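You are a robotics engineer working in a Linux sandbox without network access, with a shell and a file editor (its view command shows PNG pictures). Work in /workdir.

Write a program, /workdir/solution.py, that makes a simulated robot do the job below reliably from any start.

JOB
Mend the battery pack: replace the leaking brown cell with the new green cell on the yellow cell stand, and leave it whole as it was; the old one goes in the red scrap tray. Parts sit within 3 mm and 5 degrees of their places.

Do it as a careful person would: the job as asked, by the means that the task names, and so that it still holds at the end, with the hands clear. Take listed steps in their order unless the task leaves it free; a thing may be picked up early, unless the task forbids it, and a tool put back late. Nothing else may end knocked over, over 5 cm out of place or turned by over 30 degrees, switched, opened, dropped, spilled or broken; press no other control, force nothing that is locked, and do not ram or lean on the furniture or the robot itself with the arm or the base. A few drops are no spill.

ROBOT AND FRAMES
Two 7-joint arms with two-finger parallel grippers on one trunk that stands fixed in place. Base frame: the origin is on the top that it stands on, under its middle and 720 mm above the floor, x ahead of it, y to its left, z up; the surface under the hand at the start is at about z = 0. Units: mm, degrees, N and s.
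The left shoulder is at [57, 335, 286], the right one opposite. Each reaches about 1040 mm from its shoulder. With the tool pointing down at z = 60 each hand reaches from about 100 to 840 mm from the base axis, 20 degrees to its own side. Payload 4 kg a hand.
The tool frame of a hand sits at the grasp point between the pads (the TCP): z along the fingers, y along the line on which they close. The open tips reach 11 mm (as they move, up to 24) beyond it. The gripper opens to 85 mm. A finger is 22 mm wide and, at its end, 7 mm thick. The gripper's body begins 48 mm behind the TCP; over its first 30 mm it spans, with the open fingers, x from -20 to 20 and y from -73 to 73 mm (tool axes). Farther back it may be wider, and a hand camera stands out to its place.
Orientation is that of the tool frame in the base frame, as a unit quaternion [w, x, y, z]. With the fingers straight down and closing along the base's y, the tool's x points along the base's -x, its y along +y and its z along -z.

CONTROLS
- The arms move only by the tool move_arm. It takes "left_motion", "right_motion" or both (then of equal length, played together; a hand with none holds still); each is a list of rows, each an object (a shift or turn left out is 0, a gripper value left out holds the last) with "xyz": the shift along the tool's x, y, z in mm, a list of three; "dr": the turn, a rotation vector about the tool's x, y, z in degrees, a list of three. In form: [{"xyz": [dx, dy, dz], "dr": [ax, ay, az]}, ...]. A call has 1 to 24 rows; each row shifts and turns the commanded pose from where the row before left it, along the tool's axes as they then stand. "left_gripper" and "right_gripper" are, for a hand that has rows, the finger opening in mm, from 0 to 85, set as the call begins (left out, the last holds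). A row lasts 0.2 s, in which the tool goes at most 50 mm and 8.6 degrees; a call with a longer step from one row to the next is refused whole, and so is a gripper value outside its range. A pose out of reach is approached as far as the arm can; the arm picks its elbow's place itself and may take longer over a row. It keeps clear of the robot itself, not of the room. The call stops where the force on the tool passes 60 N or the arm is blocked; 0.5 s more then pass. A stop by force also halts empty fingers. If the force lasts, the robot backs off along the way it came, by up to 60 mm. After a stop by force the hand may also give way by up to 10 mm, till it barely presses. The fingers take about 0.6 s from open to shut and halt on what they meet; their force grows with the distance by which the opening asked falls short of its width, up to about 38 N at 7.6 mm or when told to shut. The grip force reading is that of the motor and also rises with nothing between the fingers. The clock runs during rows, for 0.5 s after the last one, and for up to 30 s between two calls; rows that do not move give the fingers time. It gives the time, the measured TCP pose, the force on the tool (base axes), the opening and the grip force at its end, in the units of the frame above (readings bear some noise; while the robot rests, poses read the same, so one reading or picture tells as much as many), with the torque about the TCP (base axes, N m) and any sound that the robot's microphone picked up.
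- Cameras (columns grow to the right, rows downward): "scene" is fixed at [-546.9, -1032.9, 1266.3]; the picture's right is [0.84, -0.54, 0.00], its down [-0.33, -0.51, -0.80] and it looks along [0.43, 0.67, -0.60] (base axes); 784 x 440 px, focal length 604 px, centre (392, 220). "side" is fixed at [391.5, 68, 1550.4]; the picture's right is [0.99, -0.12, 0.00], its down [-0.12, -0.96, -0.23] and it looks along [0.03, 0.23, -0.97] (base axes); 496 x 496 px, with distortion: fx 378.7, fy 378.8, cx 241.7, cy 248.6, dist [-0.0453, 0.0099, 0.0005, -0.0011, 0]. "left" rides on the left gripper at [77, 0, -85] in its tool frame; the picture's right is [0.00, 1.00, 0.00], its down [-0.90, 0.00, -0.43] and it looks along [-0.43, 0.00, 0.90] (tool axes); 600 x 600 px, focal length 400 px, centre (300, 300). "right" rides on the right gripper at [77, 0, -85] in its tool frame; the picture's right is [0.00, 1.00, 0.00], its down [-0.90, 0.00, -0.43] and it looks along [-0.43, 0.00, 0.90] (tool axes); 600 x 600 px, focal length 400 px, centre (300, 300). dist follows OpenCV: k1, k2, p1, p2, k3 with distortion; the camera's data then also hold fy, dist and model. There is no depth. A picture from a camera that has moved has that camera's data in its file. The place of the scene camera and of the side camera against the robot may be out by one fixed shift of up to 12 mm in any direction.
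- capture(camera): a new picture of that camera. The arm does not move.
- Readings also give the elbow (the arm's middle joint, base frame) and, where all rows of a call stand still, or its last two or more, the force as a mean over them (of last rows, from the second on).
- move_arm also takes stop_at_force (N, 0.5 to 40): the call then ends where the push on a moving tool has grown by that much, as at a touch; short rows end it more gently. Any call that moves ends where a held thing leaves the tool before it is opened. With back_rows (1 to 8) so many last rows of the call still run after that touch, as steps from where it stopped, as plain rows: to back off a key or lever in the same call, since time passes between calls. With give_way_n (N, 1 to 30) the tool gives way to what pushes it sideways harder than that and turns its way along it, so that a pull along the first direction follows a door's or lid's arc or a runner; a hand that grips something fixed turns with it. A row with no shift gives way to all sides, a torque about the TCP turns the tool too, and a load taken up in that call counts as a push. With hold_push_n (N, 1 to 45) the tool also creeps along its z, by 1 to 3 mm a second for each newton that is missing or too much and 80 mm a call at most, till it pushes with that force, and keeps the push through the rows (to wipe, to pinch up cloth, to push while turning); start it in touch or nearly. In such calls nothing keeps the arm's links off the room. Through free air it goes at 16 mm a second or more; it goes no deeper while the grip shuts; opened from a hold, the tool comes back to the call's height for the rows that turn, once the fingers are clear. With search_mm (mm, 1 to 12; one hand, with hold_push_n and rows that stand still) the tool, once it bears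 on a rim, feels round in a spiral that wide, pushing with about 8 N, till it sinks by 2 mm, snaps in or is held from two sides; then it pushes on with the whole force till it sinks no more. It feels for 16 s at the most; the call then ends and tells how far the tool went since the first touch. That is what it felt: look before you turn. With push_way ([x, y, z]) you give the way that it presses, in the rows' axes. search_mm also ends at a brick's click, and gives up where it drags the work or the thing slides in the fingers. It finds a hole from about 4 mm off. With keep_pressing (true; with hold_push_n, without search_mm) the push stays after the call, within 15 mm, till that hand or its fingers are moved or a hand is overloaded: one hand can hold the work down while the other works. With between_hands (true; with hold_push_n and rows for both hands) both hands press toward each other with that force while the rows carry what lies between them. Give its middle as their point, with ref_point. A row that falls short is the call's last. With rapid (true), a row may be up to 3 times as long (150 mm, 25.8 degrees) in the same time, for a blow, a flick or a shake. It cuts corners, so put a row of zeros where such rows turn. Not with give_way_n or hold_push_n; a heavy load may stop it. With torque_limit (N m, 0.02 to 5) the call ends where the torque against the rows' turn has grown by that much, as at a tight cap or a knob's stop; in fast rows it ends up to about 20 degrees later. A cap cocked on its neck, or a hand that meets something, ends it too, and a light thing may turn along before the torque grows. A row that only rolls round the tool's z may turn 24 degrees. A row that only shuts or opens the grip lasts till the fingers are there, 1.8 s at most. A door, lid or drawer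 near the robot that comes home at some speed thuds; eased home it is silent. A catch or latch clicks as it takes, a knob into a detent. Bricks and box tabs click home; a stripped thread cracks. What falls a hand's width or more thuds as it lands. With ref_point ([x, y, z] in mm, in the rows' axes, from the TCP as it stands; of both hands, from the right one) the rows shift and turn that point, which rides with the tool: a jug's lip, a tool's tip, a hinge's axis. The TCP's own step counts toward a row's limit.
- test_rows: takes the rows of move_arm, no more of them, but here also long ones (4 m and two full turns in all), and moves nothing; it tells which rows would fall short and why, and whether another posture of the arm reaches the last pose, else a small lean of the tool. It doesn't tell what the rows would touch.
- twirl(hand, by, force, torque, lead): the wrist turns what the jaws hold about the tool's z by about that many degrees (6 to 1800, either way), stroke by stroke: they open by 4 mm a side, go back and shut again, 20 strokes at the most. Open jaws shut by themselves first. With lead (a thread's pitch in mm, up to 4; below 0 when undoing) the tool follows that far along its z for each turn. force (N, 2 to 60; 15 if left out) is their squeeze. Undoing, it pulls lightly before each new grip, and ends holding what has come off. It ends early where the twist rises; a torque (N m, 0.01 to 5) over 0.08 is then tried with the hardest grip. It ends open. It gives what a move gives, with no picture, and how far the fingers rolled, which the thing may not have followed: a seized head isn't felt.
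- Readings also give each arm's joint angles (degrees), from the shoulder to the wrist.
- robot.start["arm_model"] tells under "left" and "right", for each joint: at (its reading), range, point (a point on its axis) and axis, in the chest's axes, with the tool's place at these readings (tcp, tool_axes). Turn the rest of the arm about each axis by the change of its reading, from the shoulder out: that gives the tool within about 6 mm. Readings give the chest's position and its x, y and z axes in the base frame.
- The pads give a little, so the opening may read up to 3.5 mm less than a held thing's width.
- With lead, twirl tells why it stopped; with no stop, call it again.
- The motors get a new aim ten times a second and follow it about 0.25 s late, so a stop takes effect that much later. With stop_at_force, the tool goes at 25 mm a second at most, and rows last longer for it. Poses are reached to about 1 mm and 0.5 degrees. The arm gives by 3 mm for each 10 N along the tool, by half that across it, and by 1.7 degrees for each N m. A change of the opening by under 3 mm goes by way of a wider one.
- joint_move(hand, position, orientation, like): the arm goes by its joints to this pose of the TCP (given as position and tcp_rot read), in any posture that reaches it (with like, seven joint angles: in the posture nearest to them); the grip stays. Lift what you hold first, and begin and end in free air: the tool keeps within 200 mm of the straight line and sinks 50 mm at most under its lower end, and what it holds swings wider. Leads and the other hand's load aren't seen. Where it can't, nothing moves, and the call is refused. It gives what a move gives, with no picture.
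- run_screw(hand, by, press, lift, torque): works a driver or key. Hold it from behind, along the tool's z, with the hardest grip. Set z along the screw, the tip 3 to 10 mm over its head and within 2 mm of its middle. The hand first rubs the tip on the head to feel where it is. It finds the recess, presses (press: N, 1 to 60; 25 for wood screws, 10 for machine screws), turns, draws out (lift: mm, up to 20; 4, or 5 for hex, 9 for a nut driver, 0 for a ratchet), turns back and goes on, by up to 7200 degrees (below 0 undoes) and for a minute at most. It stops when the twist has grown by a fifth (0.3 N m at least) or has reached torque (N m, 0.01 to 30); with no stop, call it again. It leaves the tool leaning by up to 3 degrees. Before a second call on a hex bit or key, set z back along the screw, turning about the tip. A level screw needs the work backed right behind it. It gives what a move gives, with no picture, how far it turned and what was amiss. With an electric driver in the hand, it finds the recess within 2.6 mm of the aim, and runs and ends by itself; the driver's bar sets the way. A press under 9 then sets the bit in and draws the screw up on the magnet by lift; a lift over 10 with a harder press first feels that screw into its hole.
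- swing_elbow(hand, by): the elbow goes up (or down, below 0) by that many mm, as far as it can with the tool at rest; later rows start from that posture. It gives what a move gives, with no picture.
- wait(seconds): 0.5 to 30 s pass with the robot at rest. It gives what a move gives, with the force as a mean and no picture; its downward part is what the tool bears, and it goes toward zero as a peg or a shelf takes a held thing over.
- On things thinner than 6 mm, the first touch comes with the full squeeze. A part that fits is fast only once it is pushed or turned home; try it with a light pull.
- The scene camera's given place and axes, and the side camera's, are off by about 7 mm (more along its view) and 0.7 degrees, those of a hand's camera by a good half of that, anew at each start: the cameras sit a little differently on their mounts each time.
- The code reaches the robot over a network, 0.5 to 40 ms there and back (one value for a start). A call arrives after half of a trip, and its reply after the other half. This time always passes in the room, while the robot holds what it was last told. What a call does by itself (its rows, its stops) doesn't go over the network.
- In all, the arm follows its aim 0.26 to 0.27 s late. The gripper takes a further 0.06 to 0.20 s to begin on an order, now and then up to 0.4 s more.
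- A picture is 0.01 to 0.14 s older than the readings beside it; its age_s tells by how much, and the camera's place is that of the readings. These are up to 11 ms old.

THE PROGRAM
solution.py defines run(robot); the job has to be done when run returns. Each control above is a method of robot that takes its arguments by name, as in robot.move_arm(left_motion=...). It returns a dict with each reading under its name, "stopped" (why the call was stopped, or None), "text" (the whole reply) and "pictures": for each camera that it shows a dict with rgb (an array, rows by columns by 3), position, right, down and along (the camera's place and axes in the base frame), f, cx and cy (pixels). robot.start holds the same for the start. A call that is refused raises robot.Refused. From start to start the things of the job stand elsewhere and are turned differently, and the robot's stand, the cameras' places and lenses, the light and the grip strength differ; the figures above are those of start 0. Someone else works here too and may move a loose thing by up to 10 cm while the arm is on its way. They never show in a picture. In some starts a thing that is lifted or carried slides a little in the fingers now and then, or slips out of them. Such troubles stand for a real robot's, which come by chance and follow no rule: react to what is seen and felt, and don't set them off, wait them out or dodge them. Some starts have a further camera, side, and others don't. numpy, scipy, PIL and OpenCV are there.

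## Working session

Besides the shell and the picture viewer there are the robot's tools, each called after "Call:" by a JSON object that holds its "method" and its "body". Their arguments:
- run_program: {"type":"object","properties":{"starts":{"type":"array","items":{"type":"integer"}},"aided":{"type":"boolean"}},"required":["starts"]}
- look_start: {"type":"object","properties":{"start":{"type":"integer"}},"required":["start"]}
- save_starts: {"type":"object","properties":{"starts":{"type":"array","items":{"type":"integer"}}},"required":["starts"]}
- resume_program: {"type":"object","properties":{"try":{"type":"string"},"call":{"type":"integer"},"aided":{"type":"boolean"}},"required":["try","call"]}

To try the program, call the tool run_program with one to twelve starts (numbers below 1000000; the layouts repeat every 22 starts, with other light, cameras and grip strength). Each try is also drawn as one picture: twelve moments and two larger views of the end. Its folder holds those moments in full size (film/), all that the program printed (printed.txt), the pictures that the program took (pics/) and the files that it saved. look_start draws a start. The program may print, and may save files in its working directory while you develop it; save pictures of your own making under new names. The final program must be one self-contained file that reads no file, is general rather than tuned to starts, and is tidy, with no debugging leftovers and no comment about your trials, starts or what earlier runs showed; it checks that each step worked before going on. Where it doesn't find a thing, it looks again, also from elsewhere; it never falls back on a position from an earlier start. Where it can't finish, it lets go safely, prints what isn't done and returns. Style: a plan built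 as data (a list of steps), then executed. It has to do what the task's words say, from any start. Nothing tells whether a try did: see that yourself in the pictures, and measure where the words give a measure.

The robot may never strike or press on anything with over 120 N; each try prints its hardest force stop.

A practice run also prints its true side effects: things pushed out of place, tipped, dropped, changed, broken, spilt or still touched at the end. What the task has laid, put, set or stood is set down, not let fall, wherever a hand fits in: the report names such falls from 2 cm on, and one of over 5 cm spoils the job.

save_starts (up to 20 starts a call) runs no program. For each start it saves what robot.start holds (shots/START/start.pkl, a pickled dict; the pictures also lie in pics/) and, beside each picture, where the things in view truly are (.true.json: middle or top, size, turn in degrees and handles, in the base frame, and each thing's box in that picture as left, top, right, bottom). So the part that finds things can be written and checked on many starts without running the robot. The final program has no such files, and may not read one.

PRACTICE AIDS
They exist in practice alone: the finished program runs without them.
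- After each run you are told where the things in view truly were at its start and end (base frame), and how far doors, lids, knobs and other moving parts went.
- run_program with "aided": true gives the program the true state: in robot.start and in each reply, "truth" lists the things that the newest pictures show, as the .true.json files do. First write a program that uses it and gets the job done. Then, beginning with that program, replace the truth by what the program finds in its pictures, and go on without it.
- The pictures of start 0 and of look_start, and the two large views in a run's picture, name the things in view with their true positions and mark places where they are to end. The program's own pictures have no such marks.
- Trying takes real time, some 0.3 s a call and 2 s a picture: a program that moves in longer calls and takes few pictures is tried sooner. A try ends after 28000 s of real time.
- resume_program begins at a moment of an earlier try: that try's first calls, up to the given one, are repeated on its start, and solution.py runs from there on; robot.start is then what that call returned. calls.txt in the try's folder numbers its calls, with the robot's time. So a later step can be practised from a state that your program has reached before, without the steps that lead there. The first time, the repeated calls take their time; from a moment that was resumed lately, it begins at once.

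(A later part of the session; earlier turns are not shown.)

```bash
cd /workdir && cat src/p0* src/p1* src/p2*
```

```text
"""Mend the battery pack: swap the leaking brown cell for the new green one.

One hand holds the pack down by its nose while the other pulls the cover off. The right hand does the
rest, guided by its camera: board off, old cell into the tray, new cell in, board on, cover on.

Lengths are in mm, angles in degrees, forces in N. A pose is a 4 x 4 matrix in the base frame.
"""
import contextlib
import itertools
from dataclasses import dataclass

import cv2
import numpy as np
from scipy.sparse.csgraph import dijkstra
from scipy.spatial.transform import Rotation

inv = np.linalg.inv
norm = np.linalg.norm


class Trouble(Exception):
    """A step did not go as expected."""


class NoWay(Trouble):
    """An arm is hemmed in."""


class NoGrasp(Trouble):
    """The fingers cannot get at a thing."""


# ---------------------------------------------------------------- poses

def shift(x=0.0, y=0.0, z=0.0):
    pose = np.eye(4)
    pose[:3, 3] = x, y, z
    return pose


def turn(x=0.0, y=0.0, z=0.0):
    """The pose that turns by this rotation vector."""
    pose = np.eye(4)
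    pose[:3, :3] = Rotation.from_rotvec([x, y, z], degrees=True).as_matrix()
    return pose


def flat(x, y, yaw, z=0.0):
    return shift(x, y, z) @ turn(z=yaw)


def step_of(values):
    return shift(*values[:3]) @ turn(*values[3:])


def frame_at(origin, y, up=(0, 0, 1)):
    """The pose with this origin and this y axis whose z is nearest to up."""
    axes = np.array([np.cross(y, up), y, np.cross(np.cross(y, up), y)])
    pose = shift(*origin)
    pose[:3, :3] = axes.T / norm(axes, axis=1)
    return pose


def turn_of(pose):
    return Rotation.from_matrix(pose[..., :3, :3]).as_rotvec(degrees=True)


def yaw_of(pose):
    return np.degrees(np.arctan2(pose[1, 0], pose[0, 0]))


def place(pose, points):
    """Points of a body (m x 3) at one pose or at many."""
    return np.asarray(points, float) @ np.swapaxes(pose[..., :3, :3], -1, -2) + pose[..., None, :3, 3]


def apart(a, b):
    """Distance and angle between two poses."""
    return norm(a[:3, 3] - b[:3, 3]), norm(turn_of(inv(a) @ b))


def wrap(angle):
    return (angle + 180.0) % 360.0 - 180.0


FINGERS_DOWN = turn(y=180)


# ---------------------------------------------------------------- the arms

def tip_reach(gap):
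    """How far the finger tips reach beyond the TCP at this opening."""
    return np.interp(gap, [0, 20, 42, 60, 85], [24.2, 24.0, 22.0, 19.0, 11.0])


def hand_spheres(gap):
    """Spheres (x, y, z, radius) that cover the hand and the wrist, in the tool frame."""
    tip, half = tip_reach(gap), gap / 2
    knuckles = np.linspace((half + 23, tip - 51), (np.interp(gap, [0, 42], [53, 59]), -63 - 0.28 * gap), 3)
    spheres = []
    for side, edge in itertools.product((-1, 1), (-1, 1)):
        spheres += [(6 * edge, side * (half + 4), tip - back, 5.5) for back in (5, 16, 27)]
        spheres += [(4 * edge, side * (half + 11), tip - 40, 12), (5 * edge, side * (half + 17), tip - 60, 15)]
        spheres += [(5 * edge, side * y, z, 12) for y, z in knuckles]
    for side in (-1, 1):
        spheres += [(0, side * (half / 2 + 24), -72, 21), (82, side * 9, -96, 20), (60, side * 28, -151, 24)]
        spheres += [(-40, side * 7, -back, 19) for back in (91, 111)]
    spheres += [(0, 0, -68, 21), (55, 0, -118, 20)] + [(0, 0, -back, 43) for back in range(105, 300, 35)]
    return np.array(spheres, float)


def spin(axis, angles):
    """Rotation matrices about one axis."""
    cross = np.cross(np.eye(3), axis)
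    angles = np.radians(angles)[:, None, None]
    return np.eye(3) + np.sin(angles) * cross + (1 - np.cos(angles)) * (cross @ cross)


class Arm:
    """Kinematics of one arm, from the robot's own model. Works on many postures at once."""

    def __init__(self, start, hand):
        model = start['arm_model'][hand]
        chest = shift(*start['chest position'])
        chest[:3, :3] = np.array(start['chest axes']).T
        self.limits = np.array(model['range'])
        self.points = place(chest, model['point'])
        self.axes = np.array(model['axis']) @ chest[:3, :3].T
        self.axes /= norm(self.axes, axis=1, keepdims=True)
        self.tool = shift(*model['tcp'])
        self.tool[:3, :3] = Rotation.from_matrix(np.array(model['tool_axes']).T).as_matrix()
        self.tool = chest @ self.tool
        tool, points, axes = self.forward(-np.array([model['at']]))
        self.tool, self.points, self.axes = tool[0], points[0], axes[0]
        self.signs = np.sign(self.axes.sum(1))
        self.shoulder = np.r_[self.points[0, :2], self.points[1, 2]]
        self.column = rod(self.shoulder * (1, 1, 0), self.shoulder, 55)

    def forward(self, q):
        """Tool poses, and a point and the axis of each joint."""
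        frame = np.tile(np.eye(4), (len(q), 1, 1))
        joint = frame.copy()
        points, axes = [], []
        for point, axis, angles in zip(self.points, self.axes, np.transpose(q)):
            points.append(frame[:, :3, :3] @ point + frame[:, :3, 3])
            axes.append(frame[:, :3, :3] @ axis)
            joint[:, :3, :3] = spin(axis, angles)
            joint[:, :3, 3] = point - joint[:, :3, :3] @ point
            frame = frame @ joint
        return frame @ self.tool, np.stack(points, 1), np.stack(axes, 1)

    def follow(self, q, poses, rounds=6):
        """The postures nearest to q that reach the poses, and whether they do."""
        q = np.array(q, float)
        for _ in range(rounds):
            tool, points, axes = self.forward(q)
            miss = np.hstack([(poses - tool)[:, :3, 3] / 300, np.radians(turn_of(poses @ inv(tool)))])
            rates = np.concatenate([np.cross(axes, tool[:, None, :3, 3] - points) / 300, axes], 2)
            square = rates.transpose(0, 2, 1) @ rates + 1e-4 * np.eye(6)
            q += np.degrees(rates @ np.linalg.solve(square, miss[..., None]))[..., 0].clip(-20, 20)
        return q, norm(miss, axis=1) < 0.005

    def postures(self, poses, swing):
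        """Elbow-up postures for the poses, the elbow swung aside by so many degrees."""
        upper, fore, hand = np.diff([*self.points[1::2, 2], self.tool[2, 3]])
        reach = poses[:, :3, 3] - hand * poses[:, :3, 2] - self.shoulder
        span = norm(reach, axis=1, keepdims=True).clip(upper - fore + 1, upper + fore - 1)
        line = reach / norm(reach, axis=1, keepdims=True)
        aside = np.cross([0, 0, 1], line)
        aside /= norm(aside, axis=1, keepdims=True) + 1e-9
        swing = np.radians(np.reshape(swing, (-1, 1)))
        out = np.cos(swing) * np.cross(line, aside) + np.sin(swing) * aside
        along = (upper ** 2 - fore ** 2 + span ** 2) / (2 * span)
        elbow = along * line + np.sqrt(upper ** 2 - along ** 2) * out
        hinge = np.cross(out, line)
        upper_arm = np.stack([np.cross(hinge, elbow / upper), hinge, elbow / upper], 2)
        bend = np.degrees(np.arccos((span[:, 0] ** 2 - upper ** 2 - fore ** 2) / (2 * upper * fore)))
        forearm = upper_arm @ spin(np.array([0, 1, 0]), bend)
        wrist = forearm.transpose(0, 2, 1) @ poses[:, :3, :3] @ self.tool[:3, :3].T
        q = np.c_[self.ball_joint(upper_arm, 2), bend, self.ball_joint(wrist, 0)] * self.signs
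        q, reached = self.follow(q, poses, 4)
        return wrap(q), reached

    @staticmethod
    def ball_joint(turns, least):
        """Angles about z, y and z that make these turns, the one numbered least within 90."""
        first = np.arctan2(turns[:, 1, 2], turns[:, 0, 2])
        last = np.arctan2(turns[:, 2, 1], -turns[:, 2, 0])
        angles = np.degrees(np.c_[first, np.arccos(turns[:, 2, 2].clip(-1, 1)), last])
        other = wrap(angles * [1, -1, 1] + [180, 0, 180])
        return np.where(np.abs(angles[:, [least]]) > 90, other, angles)

    def room(self, q):
        """Degrees left to the nearest joint limit; the elbow counts threefold."""
        left = np.minimum(q - self.limits[:, 0], self.limits[:, 1] - q)
        return (left * [1, 1, 1, 3, 1, 1, 1]).min(-1)

    def spheres(self, q, gap):
        """Centres and radii of spheres over the upper arm (8), the forearm (7) and the hand."""
        tool, points, _ = self.forward(q)
        shoulder, elbow, wrist = points[:, 1:2], points[:, 3:4], points[:, 5:6]
        upper = shoulder + (elbow - shoulder) * np.linspace(0, 1, 8)[:, None]
        fore = elbow + (wrist - elbow) * np.linspace(0, 1, 8)[1:, None]
        hand = hand_spheres(gap)
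        radii = np.r_[58, [52] * 6, 58, [48] * 6, 52, hand[:, 3]]
        return np.concatenate([upper, fore, place(tool, hand[:, :3])], 1), radii


# ---------------------------------------------------------------- obstacles

def box(pose, low, high):
    """Distance function of a box."""
    low, high, back = np.array(low, float), np.array(high, float), inv(pose)

    def distance(points):
        over = np.abs(points @ back[:3, :3].T + back[:3, 3] - (low + high) / 2) - (high - low) / 2
        return norm(over.clip(0), axis=-1) + over.max(-1).clip(None, 0)
    return distance


def rod(a, b, radius):
    """Distance function of a rod with round ends."""
    a, line = np.array(a, float), np.subtract(b, a)

    def distance(points):
        share = ((points - a) @ line / (line @ line)).clip(0, 1)
        return norm(points - a - share[..., None] * line, axis=-1) - radius
    return distance


def balls(centres, radii):
    """Distance function of a set of spheres."""
    def distance(points):
        square = (points ** 2).sum(-1)[..., None] - 2 * points @ centres.T + (centres ** 2).sum(-1)
        return (np.sqrt(square.clip(0)) - radii).min(-1)
    return distance


TRUNK = [rod((0, 0, 0), (0, 0, 55), 54), box(np.eye(4), (-112, -25, 90), (72, 25, 110)),
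         rod((-25, 0, 110), (-150, 0, 700), 25), rod((-150, 0, 720), (-130, 0, 800), 65)]


# ---------------------------------------------------------------- the things

def lattice(low, high, spacing=1e3):
    """Points that fill a box; by default just its corners."""
    lines = [np.linspace(a, b, int(np.ceil((b - a) / spacing)) + 1) for a, b in zip(low, high)]
    return np.array(list(itertools.product(*lines)))


def rounded(low, high, radius):
    """Points on the corners of a box with round edges."""
    ways = lattice((-2, -2, -2), (2, 2, 2), 1)
    ways = ways[np.abs(ways).max(1) == 2]
    middle, half = np.add(low, high) / 2, np.subtract(high, low) / 2
    return middle + np.sign(ways + 1e-6) * (half - radius) + radius * ways / norm(ways, axis=1, keepdims=True)


def drum(radius, *heights, x=0.0):
    """Points on the rims of an upright cylinder."""
    angles = np.radians(np.arange(0, 360, 12))
    return np.array([(x + radius * np.cos(a), radius * np.sin(a), z) for z in heights for a in angles])


def turned(pose, step, span=360):
    return [turn(z=yaw) @ pose for yaw in np.arange(0, span, step)]


@dataclass(eq=False)
class Thing:
    """A thing on the bench. Its frame lies in the middle of its underside, x along it (of a cell, z)."""
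    name: str
    colours: tuple              # it is found by the first; the others may be taken for other things
    patches: list               # convex pieces as (colour, points), later ones over earlier ones
    blocks: list                # boxes (low, high) to keep clear of
    rests: list                 # the ways in which it can lie on the table, one for each outline
    least: int = 40             # so many points of its outline have to be seen
    width: float = 0.0          # of a part that is handled: between the fingers
    mark: np.ndarray = None     # points of its top that have another colour than its underside
    grips: list = ()            # to take it once fallen: (cost, point, line of closing, width, depth of the tips)
    seat: np.ndarray = None     # its pose in the pack
    fitted: bool = False        # whether it is there
    pose: np.ndarray = None     # None while it is fitted, held or lost
    last_pose: np.ndarray = None
    view: object = None         # the picture in which it was last found

    @property
    def is_cell(self):
        return 'cell' in self.name

    @property
    def looks(self):
        """Its patches; for a cell also those that it shows when glare whitens the rim of its top."""
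        return [self.patches] + [self.patches[:-1] + [('white', drum(8.7, 65.2))]] * self.is_cell

    @property
    def flip(self):
        """Turns it upside down where it is."""
        return shift(z=self.points()[:, 2].max()) @ turn(y=180)

    @property
    def ends(self):
        return [(0, 0, 0), (0, 0, CELL_LENGTH)] if self.is_cell else [(-60, 0, 0), (60, 0, 0)]

    def points(self, spacing=1e3):
        return np.vstack([lattice(low, high, spacing) for low, high in self.blocks])

    def bottom(self, pose):
        return place(pose, self.points())[:, 2].min()

    def middle(self, pose):
        return place(pose, self.points()).mean(0)

    def nearest_rest(self, pose):
        """The way of lying that is most like the pose, and by how many degrees the pose is tilted against it."""
        alike = [abs(pose[2, :3]) @ abs(rest[2, :3]) for rest in self.rests]
        return self.rests[np.argmax(alike)], np.degrees(np.arccos(min(max(alike), 1)))

    def is_perched(self, pose):
        """Whether the pose is clearly higher or more tilted than one on the table."""
        rest, tilt = self.nearest_rest(pose)
        return self.bottom(pose) > -5 and (self.middle(pose)[2] - self.middle(rest)[2] > 5 or tilt > 11.5)

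    def laid(self, pose):
        """A part on the table along x: a cell on its side, another part with the same side up as at this pose."""
        if self.is_cell:
            return LYING
        pose = turn(z=-yaw_of(pose)) @ turn(*turn_of(pose))
        return shift(z=-self.bottom(pose)) @ pose

    def offset(self, pose, other):
        """How far the ends of the thing are apart between the two poses."""
        return norm(place(pose, self.ends) - place(other, self.ends), axis=1).max()

    def likeness(self, pose):
        """How well the pose agrees with the last one in which way is up and, less so, in heading."""
        if self.last_pose is None:
            return pose[2, 2]
        return (self.last_pose[:3, :3] * pose[:3, :3]).sum(0) @ (0 if self.is_cell else 0.5, 0, 1)

    def odds(self, pose):
        """How likely the pose is in itself: things seldom lie tilted, and seldom turn."""
        return (1 + 0.25 * self.likeness(pose)) * (0.8 if self.nearest_rest(pose)[1] > 2 else 1)

    def twins(self, pose):
        """The poses that give a part the same outline: either way up, each with the heading most like the last."""
        if not self.width:
            return [pose]
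        ways_up = [UPRIGHT] + [self.flip] * (self.name != 'board')
        return [max((pose @ way @ turn(z=yaw) for yaw in (0, 180)), key=self.likeness) for way in ways_up]

    def solids(self):
        return [box(self.pose, *block) for block in self.blocks]


UPRIGHT = np.eye(4)
CELL_LENGTH = 65.0
LYING = shift(z=9) @ turn(y=90) @ shift(z=-CELL_LENGTH / 2)
WELLS = [shift(23.0 * number, 0, 4) for number in range(-2, 3)]
NOSE_TOP = shift(96, 0, 25)
TRAY_FLOOR = 3.0
LEAFLET_LEAN = 28.8

CASE_PATCHES = [('dark', rounded((-73, -29, 0), (73, 29, 6), 2)), ('dark', lattice((-73, -20.7, 0), (73, 20.7, 30))),
                ('dark', rounded((66, -18, 0), (108, 18, 25), 4)),
                *[('red', lattice((x - 1.15, -13, 25.5), (x + 1.15, 13, 25.5))) for x in (84, 90, 96)],
                (None, lattice((-66, -9, 30), (66, 9, 70)))]
CASE_BLOCKS = [((-73, -29, 0), (73, 29, 6)), ((-73, -21, 0), (73, 21, 36)), ((73, -18, 0), (108, 18, 26)),
               ((-66, -9, 0), (66, 9, 78))]


TRUNK_PIECES = [drum(58, 0, 90), lattice((-116, -33, 88), (80, 33, 114), 30),
                np.vstack([drum(30, height, x=-0.212 * height) for height in range(110, 700, 20)])]


def make_cover():
    shell = np.maximum(rounded((-73.1, -20.8, -9), (73.1, 20.8, 60), 1), (-99, -99, 0))
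    rails = [rounded((-45, y - 2.1, 59.5), (45, y + 2.1, 64), 0.5) for y in (-12, 12)]
    rests = [UPRIGHT, shift(z=20.8) @ turn(x=90), shift(z=73.1) @ turn(y=90)]
    grips = [(0, (x, 0, 15), (0, 1, 0), 42, 14) for x in (-52, 52)] + [(0, (x, 0, 30), (0, 0, 1), 60, 2) for x in (-63, 63)]
    return Thing('cover', ('purple', 'dark'), [('purple', shell), *[('not purple', rail) for rail in rails]],
                 [((-73, -21, 0), (73, 21, 64))], [pose for rest in rests for pose in turned(rest, 10, 180)],
                 60, 42, lattice((-40, -12, 63), (40, 12, 63), 24), grips, shift(z=30), True)


def make_board():
    patches = [('blue', lattice((-56.7, -12, 0), (56.7, 12, 1.5))), ('blue', drum(6.3, 0, 1.8, x=-63)),
               ('blue', drum(6.3, 0, 1.8, x=63)), (None, lattice((-13, -8, 2), (13, 8, 14)))]
    rests = turned(UPRIGHT, 10, 180) + turned(shift(z=14) @ turn(x=180), 10, 180) + turned(shift(z=12) @ turn(x=108), 10)
    grips = [grip for x in (-44, 44) for grip in ((0, (x, 0, 1), (0, 1, 0), 24, 10), (5, (x, 0, 1), (0, 0, 1), 2, 3))]
    return Thing('board', ('blue',), patches, [((-69, -12, 0), (69, 12, 2)), ((-13, -8, 0), (13, 8, 14))], rests,
                 35, 16, lattice((-10, -5, 14), (10, 5, 14), 3), grips, shift(z=69), True)


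def make_cell(name, colour, fitted):
    patches = [(colour, np.vstack([drum(9, 0.8, 64.4), drum(8.2, 0, 65)])), (None, drum(13, 65)),
               ('white', drum(7.5, 65.4))]
    grips = [(0, (0, 0, 42), spun[:3, 1], 18, 7) for spun in turned(UPRIGHT, 30, 180)]
    grips.append((40, (0, 0, CELL_LENGTH / 2), (0, 0, 1), CELL_LENGTH, 7))
    return Thing(name, (colour,), patches, [((-9, -9, 0), (9, 9, CELL_LENGTH))], [UPRIGHT] + turned(LYING, 15, 180),
                 14, 18, drum(4, CELL_LENGTH), grips, fitted=fitted)


def make_things():
    tray = np.vstack([drum(5.5, 0, 24) + corner for corner in lattice((-49.5, -34.5, 0), (49.5, 34.5, 0))])
    tray_walls = [((-55, y - 2.5, 0), (55, y + 2.5, 24)) for y in (-37.5, 37.5)]
    tray_walls += [((x - 2.5, -40, 0), (x + 2.5, 40, 24)) for x in (-52.5, 52.5)]
    sheet = lattice((0, -211, 0), (0, 211, 303))
    foot = place(turn(y=-LEAFLET_LEAN), lattice((0, -211, 0), (191, 211, 0)))
    things = [
        Thing('leaflet', ('paper', 'purple', 'green', 'blue', 'red', 'dark'), [('paper', foot), ('paper', sheet)],
              [((-8, -218, 0), (175, 218, 310))], turned(turn(z=-40) @ turn(y=LEAFLET_LEAN), 10, 81)),
        Thing('pack', (), [], [], turned(UPRIGHT, 10), 90),
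        Thing('tray', ('red',), [('red', tray)],
              tray_walls + [((-55, -40, 0), (55, 40, TRAY_FLOOR))], turned(UPRIGHT, 10, 180)),
        Thing('stand', ('yellow',), [('yellow', rounded((-28, -28, 0), (28, 28, 4), 2))],
              [((-28, -28, 0), (28, 28, 5)), ((-13, -13, 0), (13, 13, 20))], turned(UPRIGHT, 10, 90)),
        make_cover(), make_board(), make_cell('old cell', 'brown', True), make_cell('new cell', 'green', False)]
    return {thing.name: thing for thing in things}


def dress(pack, cover, board):
    """Gives the pack the look and the bulk that it has with the parts now fitted."""
    pack.colours = ('purple', 'red') if cover.fitted else ('dark', 'green', 'brown', 'red')
    pack.patches, pack.blocks = list(CASE_PATCHES), list(CASE_BLOCKS)
    top = cover if cover.fitted else board
    if top.fitted:
        pack.patches += [(colour, place(top.seat, points)) for colour, points in top.patches]
        pack.blocks += [place(top.seat, block) for block in top.blocks]
```

```bash
cd /workdir && cat src/p3*
```

```text
# ---------------------------------------------------------------- seeing

HUES = {  # hue, its spread, least saturation
    'purple': (10, 36, 0.18), 'red': (-35, 13, 0.35), 'brown': (-60, 14, 0.4),
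    'yellow': (-86, 12, 0.55), 'green': (-172, 35, 0.35), 'blue': (117, 25, 0.45)}
TABLE_TINT = (0.035, -0.19)
BRIDGES = {'blue': 50}      # the handle of the board parts its blue in two


def colour_maps(rgb):
    """For each colour, how surely each pixel has it (0 to 1). The table sets the white balance."""
    red, green, blue = np.log(cv2.GaussianBlur(rgb, (0, 0), 0.8) + 6).transpose(2, 0, 1)
    warm, cold, light = red - green, blue - (red + green) / 2, (red + green + blue) / 3
    pale = (np.abs(warm) < 0.25) & (cold > -0.6) & (light > np.percentile(light, 50))
    table = pale & (np.abs(cold - np.percentile(cold[pale], 20)) < 0.06)
    warm = warm - np.median(warm[table]) + TABLE_TINT[0]
    cold = cold - np.median(cold[table]) + TABLE_TINT[1]
    light = light - np.median(light[table])
    strength, hue = np.hypot(warm, cold), np.degrees(np.arctan2(cold, warm))
    margins = {name: np.minimum(strength - least, np.radians(spread - np.abs(wrap(hue - middle))) * strength * 2)
               for name, (middle, spread, least) in HUES.items()}
    margins['table'] = np.minimum.reduce([0.12 - np.abs(warm - TABLE_TINT[0]), -0.1 - cold, cold + 0.45, light + 0.9]) * 3
    margins['paper'] = np.minimum((0.1 - strength) * 3, light + 0.8)
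    margins['dark'] = np.minimum.reduce([cold - 0.13 * light - 0.02, (-0.3 - light) / 2, 0.35 - strength])
    margins['white'] = np.minimum(0.25 - strength, light + 1.1)
    margins.update({'not purple': -margins['purple'], 'not blue': -margins['blue'], 'not green': warm + 0.2})
    maps = {name: (0.5 + margin * 5).clip(0, 1).astype(np.float32) for name, margin in margins.items()}
    for change, size in ((cv2.MORPH_OPEN, 3), (cv2.MORPH_CLOSE, 15)):   # fringes of red go, the crust is filled in
        maps['brown'] = cv2.morphologyEx(maps['brown'], change, cv2.getStructuringElement(cv2.MORPH_ELLIPSE, (size, size)))
    return maps


def mount_of(picture, tool):
    """The pose of a hand camera in the tool frame, as its picture gives it."""
    camera = shift(*picture['position'])
    camera[:3, :3] = Rotation.from_matrix(np.array([picture[axis] for axis in ('right', 'down', 'along')]).T).as_matrix()
    return inv(tool) @ camera


def finger_points(gap):
    """Convex pieces of the gripper as its camera sees it, in the tool frame."""
    tip, half = tip_reach(gap), gap / 2
    pieces = [lattice((-20, -70, -56), (18, 70, -53), 15)]
    for side in (-1, 1):
        pieces.append(lattice((-12, half, tip - 40), (12, half + 9, tip + 1)) * (1, side, 1))
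        links = [lattice((-14, half + 1, tip - 55), (14, half + 18, tip - 38)),
                 lattice((-18, half / 2 + 10, -56), (18, half / 2 + 50, -52))]
        pieces.append(np.vstack(links) * (1, side, 1))
    return pieces


class Camera:
    """A hand camera at one pose of the tool."""

    def __init__(self, picture, tool, mount, gap):
        self.tool, self.pose = tool, tool @ mount
        self.size = np.array(picture['rgb'].shape[:2])
        self.focal, self.centre = picture['f'], np.array([picture['cx'], picture['cy']]) - 0.5
        self.free = ~self.paint([place(tool, piece) for piece in finger_points(gap)])

    def hide(self, thing, pose):
        self.free &= ~self.paint([place(pose, lattice(np.subtract(low, 1), np.add(high, 1))) for low, high in thing.blocks])

    def project(self, points, camera=None):
        seen = place(inv(self.pose if camera is None else camera), points)
        return self.centre + self.focal * seen[..., :2] / seen[..., 2:].clip(5)

    def ground(self, pixel, height):
        """The point at that height which the pixel shows."""
        ray = self.pose[:3, :3] @ np.r_[(pixel - self.centre) / self.focal, 1]
        return self.pose[:3, 3] + ray * (height - self.pose[2, 3]) / min(ray[2], -0.1)

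    def paint(self, pieces, shrink=1):
        """The pixels that these convex pieces cover."""
        mask = np.zeros(self.size // shrink, np.uint8)
        for points in pieces:
            points = points[(points - self.pose[:3, 3]) @ self.pose[:3, 2] > 8]
            if len(points) > 2:
                cv2.fillConvexPoly(mask, cv2.convexHull((self.project(points) / shrink).round().astype(np.int32)), 1)
        return mask > 0

    @staticmethod
    def read(image, pixels):
        """Values of an image at rows of pixels; zero outside it."""
        return cv2.remap(image.astype(np.float32, copy=False), pixels.astype(np.float32), None, cv2.INTER_LINEAR)


class View(Camera):
    """One picture of a hand camera."""

    def __init__(self, picture, tool, mount, gap, calibrated=True):
        super().__init__(picture, tool, mount, gap)
        self.calibrated = calibrated
        self.rgb = picture['rgb'].astype(np.float32)
        self.maps = colour_maps(self.rgb)

    def share_of(self, colour, points):
        """How much of that colour the picture has at these points."""
        return self.read(self.maps[colour], self.project(points)[None]).mean()

    def outline(self, points):
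        """Points along the outline of a convex piece, with the outward way at each in the picture."""
        pixels = self.project(points).astype(np.float32)
        order = cv2.convexHull(pixels, returnPoints=False)[:, 0]
        order = np.r_[order, order[0]]
        sides = np.diff(pixels[order], axis=0)
        lengths = norm(sides, axis=1) + 1e-6
        ends = np.r_[0, np.cumsum(lengths)]
        marks = np.arange(1, ends[-1], max(3, ends[-1] / 240))
        side = np.searchsorted(ends, marks) - 1
        share = ((marks - ends[side]) / lengths[side])[:, None]
        outward = (sides[:, ::-1] * (1, -1) / lengths[:, None])[side]
        return points[order[side]] * (1 - share) + points[order[side + 1]] * share, outward

    def edges(self, patches, pose, reach):
        """Where the picture shows the outlines of the patches, within so many pixels of where they should be.

        Gives rows of: the point on the thing, the outward way, the pixel found and its weight (0 if none).
        """
        def hidden(colour, points):
            """Whether this is a flat marking that faces away."""
            sight = (inv(pose) @ self.pose)[:3, 3] - points.mean(0)
            return colour != patches[0][0] and np.ptp(points[:, 2]) < 5 and sight[2] < 0.2 * norm(sight)

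        patches = [patch for patch in patches if not hidden(*patch)]
        found = [np.zeros((0, 8))]
        pieces = [place(pose, points) for _, points in patches]
        steps = np.arange(-reach - 3, reach + 3.1, 0.5)
        for number, (colour, _) in enumerate(patches):
            if colour is None:
                continue
            over = [piece for other, piece in enumerate(pieces)
                    if other != number and (other > number or patches[other][0] == colour)]
            points, outward = self.outline(pieces[number])
            if not len(points):
                continue
            pixels = self.project(points)
            beside = pixels[:, None] + outward[:, None] * np.array([-3, 0, 3])[:, None]
            shown = (self.read(self.free, beside).min(1) > 0.9) & (self.read(self.paint(over), beside)[:, 2] < 0.1)
            lines = pixels[:, None] + outward[:, None] * steps[:, None]
            aside = outward[:, None, ::-1] * (1, -1)
            inside, shades = (np.mean([self.read(image, lines + aside * k) for k in (-1, 0, 1)], 0)
                              for image in (self.maps[colour], self.rgb))
            drop = (inside[:, :-8] - inside[:, 8:])[:, 2:-2] * (self.read(self.free, lines)[:, 8:-4] > 0.9)
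            slope = norm(shades[:, 2:] - shades[:, :-2], axis=2)
            best = (drop * slope[:, 5:-5] ** 0.5 / (1 + (steps[6:-6] / reach) ** 2)).argmax(1)
            rows, window = np.arange(len(best))[:, None], best[:, None] + np.arange(-3, 4)
            peak = slope[rows, window + 5]
            peak = (peak - peak.max(1, keepdims=True) / 2).clip(0) + 1e-6
            offset = (peak * steps[window + 6]).sum(1) / peak.sum(1)
            weight = (drop[rows[:, 0], best] > 0.4) * (peak.max(1) / 6).clip(0.2, 1)
            found.append(np.c_[place(inv(pose), points), outward, pixels + outward * offset[:, None], weight][shown])
        return np.vstack(found)

    def blobs(self, colour, usable, shrink):
        """The largest patches of that colour, each filled out to its hull, in a picture shrunk so many times."""
        mask = (cv2.medianBlur(self.maps[colour], 3) > 0.5)[::shrink, ::shrink] & usable
        bridge = int(BRIDGES.get(colour, 24) * self.focal / self.pose[2, 3] / shrink)
        labels = cv2.connectedComponents(cv2.dilate(mask.astype(np.uint8), np.ones((bridge, bridge))))[1] * mask
        sizes = np.bincount(labels[mask], minlength=1)
        for label in np.argsort(-sizes)[:4]:
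            if sizes[label] * shrink ** 2 >= 40:
                hull = cv2.convexHull(np.argwhere(labels == label)[:, ::-1].astype(np.int32))
                yield (cv2.fillConvexPoly(np.zeros(mask.shape, np.uint8), hull, 1) > 0) & usable

    def guesses(self, thing, usable, perched=False):
        """Rough poses at which the thing covers a blob of its colour, on the table or else perched on something."""
        pieces = [points for colour, points in thing.patches if colour == thing.colours[0]]
        middle, size = np.vstack(pieces).mean(0, keepdims=True), np.ptp(np.vstack(pieces), axis=0).max()
        shrink = int(np.clip(size * self.focal / self.pose[2, 3] / (90 if perched else 30), 1, 4))
        usable, eye = usable[::shrink, ::shrink], self.pose[:3, 3]

        def cover(pose):
            return self.paint([place(pose, points) for points in pieces], shrink) & usable

        def overlap(pose, blob):
            covered = cover(pose)
            return np.count_nonzero(covered & blob) / np.count_nonzero(covered | blob)

        def spot(pixels, height):
            return self.ground(np.argwhere(pixels).mean(0)[::-1] * shrink, height)

        def laid_on(blob, pose):
            centre = place(pose, middle)[0]
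            target = spot(blob, centre[2])
            pose = shift(*(target - centre)) @ pose
            for _ in range(2):
                if cover(pose).any():
                    pose = shift(*(target - spot(cover(pose), centre[2]))) @ pose
            nearer = np.clip(1 - np.sqrt(cover(pose).sum() / blob.sum()), 0, 0.5) * perched
            return shift(*(eye - target) * nearer) @ pose

        def polished(pose, blob):
            best = overlap(pose, blob)
            for scale in (8, 8, 4, 4, 2, 2, 1) * (1 + perched):
                centre = place(pose, middle)[0]
                moves = np.diag([size / 120] * 3 + [1.0] * 3)
                moves[2, :3] = (eye - centre) / 200
                moves = moves[range(6) if perched else [0, 1, 5]] * scale
                for move in [*moves, *-moves]:
                    tried = shift(*centre) @ step_of(move) @ shift(*-centre) @ pose
                    best, pose = max((best, pose), (overlap(tried, blob), tried), key=lambda item: item[0])
            return best, pose

        found = []
        for blob in self.blobs(thing.colours[0], usable, shrink):
            laid = sorted((laid_on(blob, rest) for rest in thing.rests), key=lambda pose: -overlap(pose, blob))
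            for best, pose in (polished(pose, blob) for pose in laid[:6 if perched else 4]):
                if best > 0.45:
                    found += [twin for twin in thing.twins(pose) if all(max(apart(twin, other)) > 3 for other in found)]
        return found


@dataclass
class Match:
    pose: np.ndarray
    mount: np.ndarray   # what the camera's pose has to be corrected by
    share: float        # of the outline in view that was found in its place
    count: int          # of the points so found

    @property
    def merit(self):
        return self.share * self.count


def fit(views, patches, pose, frame, slack, mount_slack=0.0, reaches=(16, 8, 4, 3)):
    """Moves the patches till their outlines lie on the edges in the pictures.

    slack tells how far they may shift along and turn about the axes of the frame, mount_slack the same of the camera.
    """
    start, cameras = inv(frame) @ pose, [view.pose for view in views]

    def poses(values):
        return frame @ step_of(values[:6] * slack) @ start, step_of(values[6:] * mount_slack)

    def misses(values):
        pose, mount = poses(values)
        return np.concatenate([
            ((view.project(place(pose, rows[:, :3]), camera @ mount) - rows[:, 5:7]) * rows[:, 3:5]).sum(1)
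            for view, camera, rows in zip(views, cameras, edges)])

    values, mount = np.zeros(12), np.eye(4)
    for reach in reaches:
        edges = [view.edges(patches, pose, reach) for view in views]
        weights = np.vstack(edges)[:, 7]
        for _ in range(4):
            miss = misses(values)
            rates = np.transpose([misses(values + 1e-3 * unit) - miss for unit in np.eye(12)]) * 1e3
            trust = weights / (1 + (miss * 5 / reach) ** 2)
            values -= np.linalg.solve(rates.T * trust @ rates + np.eye(12), rates.T * trust @ miss + values)
        pose, mount = poses(values)
        for view, camera in zip(views, cameras):
            view.pose = camera @ mount
    good = (weights > 0) & (np.abs(misses(values)) < 1.5)
    return Match(pose, mount, good.sum() / max(len(good), 1), good.sum())
```

```bash
cd /workdir && cat src/p4*
```

```text
# ---------------------------------------------------------------- moving

SWINGS = np.array([-50, -30, -15, 0, 15, 30, 50])
STILL = [{'xyz': [0, 0, 0]}]
TOUCH = 3.5
BLOCKED = 1e4
BENCH = np.array([(-85, -500), (750, 440)])
SCATTERS = [(50, 30), (60, 90), (120, 50), (100, 150), (220, 80), (350, 100), (150, 120), (300, 200), (80, 40), (400, 150)]
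IN_FINGERS = np.array([5, 0.3, 5, 0.3, 6, 0.3])
SINKING = np.array([0.1, 0.02, 5, 0.02, 0.2, 0.02])
SINKS = [(0, -depth, 0) for depth in range(0, 21, 4)]       # x, z, tilt
SLIDES = [(0, 0, 0), (0, 7, 0), (0, 14, 0), (-7, 3, 0), (7, 3, 0), (0, 3, -9), (0, 3, 9), (0, 8, -25), (0, 8, 25)]


def nearest(solids, points):
    return np.min([solid(points) for solid in solids], 0)


def above(pose, height):
    return shift(z=height) @ pose


def descents(poses, height):
    """Paths that come straight down to the poses."""
    return np.stack([above(poses, height), poses], 1)


def opening(width):
    return width + 14


def held_as(thing, hold):
    """A cell is round, so its frame is spun till its y lies along the tool's y; if held by its ends, along x."""
    across = hold[1 if abs(hold[1, 2]) < 0.7 else 0]
    return hold @ turn(z=np.degrees(np.arctan2(-across[0], across[1]))) if thing.is_cell else hold


def exposure(points):
    """How bad a fall from these points would be: from high up, or near the edges of the bench."""
    inside = np.minimum(points[..., :2] - BENCH[0], BENCH[1] - points[..., :2]).min(-1)
    return (points[..., 2] - 90).clip(0) / 25 + (170 - inside).clip(0) / 50


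class Roadmap:
    """Postures between a hand's present one and its goal. The legs between them are checked as they are needed."""

    def __init__(self, hand, goal):
        self.hand, self.nodes, self.prices = hand, np.array([hand.q, goal]), np.full((2, 2), np.nan)
        self.ends, self.end_room = self.places(self.nodes), hand.room(self.nodes)

    def places(self, q):
        return self.hand.arm.forward(q)[0][:, :3, 3]

    def tolls(self, q):
        """What a unit of way costs at these postures."""
        if not self.hand.load:
            return np.ones(len(q))
        return 1 + exposure(place(self.hand.arm.forward(q)[0] @ self.hand.hold, self.hand.load.points()).mean(1))

    def grow(self, height, spread, count=40):
        """Adds clear postures that are scattered over the direct way, up to that high above it."""
        hand, chance = self.hand, self.hand.chance
        shares = np.linspace(-0.3, 1.3, count)[:, None].clip(0, 1)
        q = self.nodes[0] + (self.nodes[1] - self.nodes[0]) * shares
        poses = hand.arm.forward(q)[0]
        poses[::2, :3, 3] = self.ends[0] + (self.ends[1] - self.ends[0]) * shares[::2]
        poses[:, :3, 3] += chance.uniform((-spread, -spread, 0), (spread, spread, height), (count, 3))
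        poses[:, :3, :3] = Rotation.from_rotvec(chance.normal(0, spread / 600, (count, 3))).as_matrix() @ poses[:, :3, :3]
        q, reached = hand.arm.follow(q + chance.normal(0, spread / 8, q.shape), poses, 8)
        self.nodes = np.vstack([self.nodes, q[reached & (hand.arm.room(q) > 3) & (hand.room(q) > 8)]])
        self.prices = np.pad(self.prices, (0, len(self.nodes) - len(self.prices)), constant_values=np.nan)

    def price(self, a, b, length):
        """The price of a leg. 20 mm of room are wanted all along; near the ends, what the ends have will do."""
        if self.hand.was_refused(a, b):
            return BLOCKED
        q = np.linspace(a, b, int(norm(a - b) / 2.5) + 3)
        away = norm(self.places(q)[:, None] - self.ends, axis=2)
        wanted = np.minimum(20, (self.end_room - 1 + away / 5).min(1))
        lack = (wanted - self.hand.room(q)).clip(0)
        return BLOCKED if (lack > wanted.clip(0) * 0.7 + 1).any() else 1 + length * self.tolls(q).mean() + lack.max()

    def lengths(self, nodes):
        places = self.places(nodes)
        return np.abs(nodes[:, None] - nodes).max(2) / 20 + norm(places[:, None] - places, axis=2) / 100

    def cheapest(self, among, neighbours=8):
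        """The price and the stops of the best way over these nodes, each leg leading to one of the nearest."""
        nodes, pairs = self.nodes[among], np.ix_(among, among)
        lengths, tolls, prices = self.lengths(nodes), self.tolls(nodes), self.prices[pairs]
        near = lengths.argsort(1).argsort(1) <= neighbours
        hopes = np.where(near | near.T, 1 + lengths * (tolls[:, None] + tolls) / 2, BLOCKED)
        while True:
            totals, before = dijkstra(np.where(np.isnan(prices), hopes, prices), indices=0, return_predecessors=True)
            path = [1]
            while path[0] != 0:
                path.insert(0, before[path[0]])
            unchecked = [(a, b) for a, b in zip(path, path[1:]) if np.isnan(prices[a, b])]
            if not unchecked or totals[1] >= BLOCKED:
                self.prices[pairs] = prices
                return totals[1], among[path]
            for a, b in unchecked:
                prices[a, b] = prices[b, a] = self.price(nodes[a], nodes[b], lengths[a, b])

    def route(self):
        """Postures by way of which the arm gets to the goal, or None. The longer it seeks, the less choosy it gets."""
        least = 3 + self.lengths(self.nodes)[0, 1] * self.tolls(self.nodes).mean()
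        best = self.cheapest(np.arange(2))
        for count, (height, spread) in enumerate(SCATTERS):
            if best[0] < least * (1.1 + 0.15 * count):
                break
            self.grow(height, spread)
            stops = self.cheapest(np.arange(len(self.nodes)))[1]
            best = min(best, self.cheapest(np.r_[0, 1, stops[1:-1]], len(stops)), key=lambda way: way[0])
        return self.nodes[best[1][1:]] if best[0] < BLOCKED else None


class Hand:
    """One arm with its gripper and its camera."""

    def __init__(self, robot, side, obstacles):
        self.robot, self.side, self.obstacles = robot, side, obstacles
        self.arm = Arm(robot.start, side)
        self.other = None
        self.load, self.hold = None, None       # the thing in the fingers, and its pose in the tool frame
        self.width = 0.0                        # of the load between the fingers
        self.sure_hold = True                   # till the load fails to go where it should
        self.goal, self.shunned = None, []      # the posture last made for, and those that led to trouble
        self.refused = []
        self.chance = np.random.default_rng(0)
        self.read(robot.start)
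        self.aim = self.pose
        self.picture = robot.start['pictures'][side]
        self.mount, self.calibrated = mount_of(self.picture, self.pose), False

    def read(self, reply):
        w, x, y, z = reply[self.side + '_tcp_rot']
        self.pose = shift(*reply[self.side + '_position'])
        self.pose[:3, :3] = Rotation.from_quat([x, y, z, w]).as_matrix()
        self.q = np.array(reply[self.side + '_joint angles'])
        self.gap = reply[self.side + '_finger_gap']
        self.force = np.array(reply.get(self.side + '_mean force', reply[self.side + '_ft_force']))
        self.reply = reply

    def look(self):
        """Takes a picture. A load is measured in it, as it may have slid in the fingers, and then masked."""
        picture = self.robot.capture(camera=self.side)['pictures'][self.side]
        view = View(picture, self.pose, self.mount, self.gap, self.calibrated)
        if self.load:
            if self.calibrated:
                self.measure_hold(view)
            view.hide(self.load, self.pose @ self.hold)
        return view

    def measure_hold(self, view):
        """Takes on a new hold where the picture shows the load clearly elsewhere: sunk, as is usual, or else swung."""
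        def best(slides, looks, frame, slack, **options):
            poses = [frame @ shift(x, 0, z) @ turn(y=tilt) @ inv(frame) @ believed for x, z, tilt in slides]
            return max((fit([view], patches, pose, frame, slack, **options) for pose in poses for patches in looks),
                       key=lambda match: match.merit)

        thing, believed = self.load, self.pose @ self.hold
        steady = best([(0, 0, 0)], thing.looks, self.pose, IN_FINGERS / 20, reaches=(4, 3))
        sunk = best(SINKS, thing.looks, frame_at(self.pose[:3, 3], self.pose[:3, 1]), SINKING, reaches=(8, 4, 3))
        swung = best(SLIDES, [thing.patches], self.pose, IN_FINGERS)
        doubt = 1.6 if thing.is_cell else 1.25
        for match, least in ((sunk, 1.1 * steady.merit), (swung, doubt * max(steady.merit, sunk.merit))):
            pixels = view.project(place(match.pose, thing.ends)) - view.project(place(believed, thing.ends))
            if match.share > 0.45 and match.merit > least and norm(pixels, axis=1).max() > 3.5:
                self.hold = held_as(thing, inv(self.pose) @ match.pose)

    def has_slid(self):
        """Looks whether the load has slid far in the fingers."""
        hold = self.hold
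        self.look()
        return self.load.offset(hold, self.hold) > 4

    # ---- planning

    def body(self):
        """The arm as an obstacle to the other one."""
        points = self.arm.forward(self.q[None])[1][0]
        centres, radii = self.arm.spheres(self.q[None], self.gap)
        solids = [rod(points[1], points[3], 56), rod(points[3], points[5], 50), balls(centres[0, 14:], radii[14:])]
        return solids + ([box(self.pose @ self.hold, *block) for block in self.load.blocks] if self.load else [])

    def clearance(self, q, gap, loaded, alone=False):
        """For each posture, the room left to the table, to the things on it and to the robot itself."""
        centres, radii = self.arm.spheres(q, gap)
        if loaded and self.load:
            points = place(self.arm.forward(q)[0] @ self.hold, self.load.points(25))
            centres, radii = np.hstack([centres, points]), np.r_[radii, np.ones(points.shape[1])]
        things = np.minimum(nearest(self.obstacles(), centres), centres[..., 2] + 1e3 * (radii < 13)) - radii
        arms = nearest([self.other.arm.column] + ([] if alone else self.other.body()), centres)
        arms[:, 8:] = np.minimum(arms[:, 8:], self.arm.column(centres[:, 8:]))
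        body = np.minimum(arms - radii.clip(0, 30) / 2, nearest(TRUNK, centres) - (radii - 15).clip(0, 15)) - radii
        return (centres[..., 2] - radii).min(1), things.min(1), body.min(1)

    def options(self, paths, costs, gap, alone=False):
        """Rates the tool paths (n x k poses) with each swing of the elbow.

        Gives the score, the number of the path and the first posture of those that work, the best first.
        """
        paths = np.asarray(paths)
        spheres = hand_spheres(gap)
        centres = place(paths, spheres[:, :3])
        clear = np.minimum(nearest(self.obstacles(), centres), centres[..., 2] + 1) > spheres[:, 3]
        leans = np.degrees(np.arccos((-paths[:, 0, 2, 2]).clip(-1, 1)))
        number = np.repeat(np.flatnonzero(clear.all((1, 2)) & (leans < 66) & (costs < np.inf)), len(SWINGS))
        swing = np.resize(SWINGS, len(number))
        scores = -(costs + leans ** 2 / 300)[number] - np.abs(swing) / 12
        if not len(number):
            return scores, number, np.zeros((0, 7))
        first = q = self.arm.postures(paths[number, 0], swing)[0]
        worst = np.full((3, len(q)), np.inf)
        for stage in range(paths.shape[1]):
            q, reached = self.arm.follow(q, paths[number, stage], 4)
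            room = self.arm.room(q)
            able = reached & (room > 3)
            if able.any():
                _, things, body = self.clearance(q[able], gap, stage == 0, alone)
                worst[:, able] = np.minimum(worst[:, able], [things, body, room[able]])
            able &= (worst > 0).all(0)
            q, first, number, scores, worst = q[able], first[able], number[able], scores[able], worst[:, able]
            if not len(q):
                break
        scores = scores + worst[0].clip(0, 15) + worst[1].clip(0, 25) + worst[2].clip(0, 20)
        for posture in self.shunned:
            scores -= (25 - norm(first - posture, axis=1) / 2).clip(0)
        order = np.argsort(-scores)
        return scores[order], number[order], first[order]

    def ease(self, paths, gap):
        """For each path, its best score with the other arm out of the way."""
        scores, numbers, _ = self.options(paths, 0, gap, alone=True)
        ease = np.full(len(paths), -np.inf)
        np.maximum.at(ease, numbers, scores)
        return ease

    def best(self, paths, costs, gap):
        """The score, the number and the first posture of the best path; near ones are preferred."""
        scores, numbers, postures = self.options(paths, costs, gap)
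        if not len(scores):
            return -np.inf, None, None
        scores = scores - norm(postures - self.q, axis=1) / 25
        return scores.max(), numbers[scores.argmax()], postures[scores.argmax()]

    def room(self, q):
        return np.min(self.clearance(q, self.gap, True), 0)

    # ---- doing

    def balk(self, why):
        self.aim = self.pose
        return Trouble(f'the {self.side} arm {why}')

    def note(self, reply):
        """Takes in the reply to a move, and sees that the load is still there."""
        self.read(reply)
        if self.reply['stopped']:
            self.aim = self.pose
        if self.load and (self.gap < self.width - 5 or 'left the tool' in (reply['stopped'] or '')):
            thing, self.load = self.load, None
            thing.last_pose = self.pose @ self.hold
            raise self.balk(f'has lost the {thing.name}')

    def arrived(self, goal):
        distance, angle = apart(self.pose, goal)
        if self.reply['stopped'] or distance > 5 or angle > 3:
            raise self.balk(f'stopped {distance:.0f} mm short')

    def was_refused(self, a, b):
        """Whether the way from one posture to another leads by a posture to which the arm would not go."""
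        q = np.linspace(a, b, 30)[3:]
        return any(norm(q - posture, axis=1).min() < 10 for posture in self.refused)

    def hop(self, q):
        """Goes by the joints to a posture nearby. Tells whether the arm would."""
        pose = self.arm.forward(q[None])[0][0]
        x, y, z, w = Rotation.from_matrix(pose[:3, :3]).as_quat().tolist()
        try:
            self.note(self.robot.joint_move(hand=self.side, position=pose[:3, 3].tolist(), orientation=[w, x, y, z],
                                            like=q.tolist()))
        except self.robot.Refused:
            self.refused.append(q)
            return False
        self.arrived(pose)
        self.aim = shift(*(pose - self.pose)[:3, 3]) @ self.pose
        return True

    def travel(self, goal):
        """Goes through free air to the posture, in hops short enough to stay on the planned route."""
        self.goal, self.refused = goal, []
        while len(self.refused) < 4:
            stops = Roadmap(self, goal).route()
            if stops is None:
                break
            hops = [np.linspace(a, b, int(np.max(np.abs(b - a) / ([40] * 6 + [120]))) + 2)[1:]
                    for a, b in zip([self.q, *stops], stops)]
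            if all(self.hop(q) for q in np.vstack(hops)):
                return
        raise NoWay(f'the {self.side} arm finds no clear way')

    def approach(self, paths, costs, gap, what):
        """Travels to the beginning of the best of these paths, and tells which it is."""
        _, number, posture = self.best(paths, costs, gap)
        if number is None:
            raise Trouble(f'the {self.side} hand cannot reach {what}')
        self.travel(posture)
        return number

    def look_at(self, points, poses, costs):
        """Takes a picture from that one of the poses which shows the points best."""
        camera = Camera(self.picture, np.eye(4), self.mount, self.gap)
        if self.load:
            camera.hide(self.load, self.hold)
        shown = camera.read(camera.free, camera.project(place(inv(poses), points))).mean(1)
        self.approach(poses[:, None], costs + 100 * (1 - shown), self.gap, 'a place to look from')
        return self.look()

    def rows(self, rows, **options):
        try:
            self.note(self.robot.move_arm(**{self.side + '_motion': rows}, **options))
        except self.robot.Refused as refusal:
            raise self.balk(f'refuses: {refusal}') from refusal

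    def straight(self, goal, step, **options):
        """Moves the tool along a straight line, so many mm a row. Tells whether it was stopped."""
        distance, angle = apart(self.aim, goal)
        count = int(max(distance / step, angle / 3)) + 1
        way, twist = (inv(self.aim) @ goal)[:3, 3] / count, turn_of(inv(self.aim) @ goal) / count
        rows = [{'xyz': (way @ turn(*twist * row)[:3, :3]).tolist(), 'dr': twist.tolist()} for row in range(count)]
        for first in range(0, count, 24):
            self.rows(rows[first:first + 24], **options)
            if self.reply['stopped']:
                return True
        self.aim = goal
        return False

    def line(self, goal, step=10):
        self.straight(goal, step)
        self.arrived(goal)

    def feel(self, goal, step=2, force=TOUCH):
        """Moves towards the goal till the tool touches something. Tells whether it did."""
        touched = self.straight(goal, step, stop_at_force=force)
        if not touched:
            self.arrived(goal)
        return touched

    def back_off(self, height):
        """Goes straight up towards that height, as far as the rest of the robot leaves room."""
        poses = np.array([above(self.pose, lift) for lift in np.arange(0, max(height - self.pose[2, 3], 1), 10)])
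        q, reached = self.arm.follow([self.q] * len(poses), poses)
        room = self.clearance(q, self.gap, True)[2]
        steps = np.cumprod(reached & (room > min(room[0], 10) - 3)).sum()
        if steps > 1:
            self.aim = self.pose
            self.straight(poses[steps - 1], 4, stop_at_force=15)
            self.aim = self.pose

    def weight(self):
        """What the tool bears, as a mean."""
        self.rows(STILL * 5)
        return -self.force[2]

    def bearing(self):
        """Presses lightly on what the load has met, and tells from the torque above which point that is."""
        self.straight(above(self.aim, -1.5), 1)
        push = max(-self.weight(), 2)
        return self.pose[:3, 3] + np.cross((0, 0, 1000), self.reply[self.side + '_ft_torque']) / push

    def fingers(self, gap):
        self.rows(STILL, **{self.side + '_gripper': gap})

    def grasp(self, thing, pose, tool, width):
        """Feels its way to the tool pose and shuts the fingers on the thing, which is at that pose."""
        if self.feel(tool, 4, 5):
            if apart(self.pose, tool)[0] > 5:
                raise Trouble(f'the fingers met something on their way to the {thing.name}')
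            self.line(above(self.aim, 2))
        self.fingers(0)
        gap = self.gap
        if abs(gap - width) > 3.5:
            self.fingers(opening(width))
            raise Trouble(f'the fingers shut to {gap:.0f} mm instead of on the {thing.name}')
        miss = inv(self.pose) @ tool
        centred = shift(miss[0, 3], 0, miss[2, 3]) @ turn(y=turn_of(miss)[1]) @ inv(tool) @ pose
        self.load, self.hold, self.width, self.sure_hold = thing, held_as(thing, centred), width, True
        thing.pose = None

    def lift(self, height):
        """Lifts the load straight up. If it slides in the fingers, or jams, the hand sets it straight again."""
        start = self.aim @ self.hold
        for _ in range(4):
            jammed = self.feel(above(start, height) @ inv(self.hold), 4, 5)
            self.look()
            pose = self.pose @ self.hold
            if jammed:
                self.line(above(start, (pose - start)[2, 3]) @ inv(self.hold), 1)
            elif self.load.offset(pose, above(start, height)) < 7:
                return
        raise Trouble(f'the {self.load.name} does not come free')

    def release(self):
        thing, self.load = self.load, None
        thing.last_pose = self.pose @ self.hold
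        self.fingers(opening(self.width))
```

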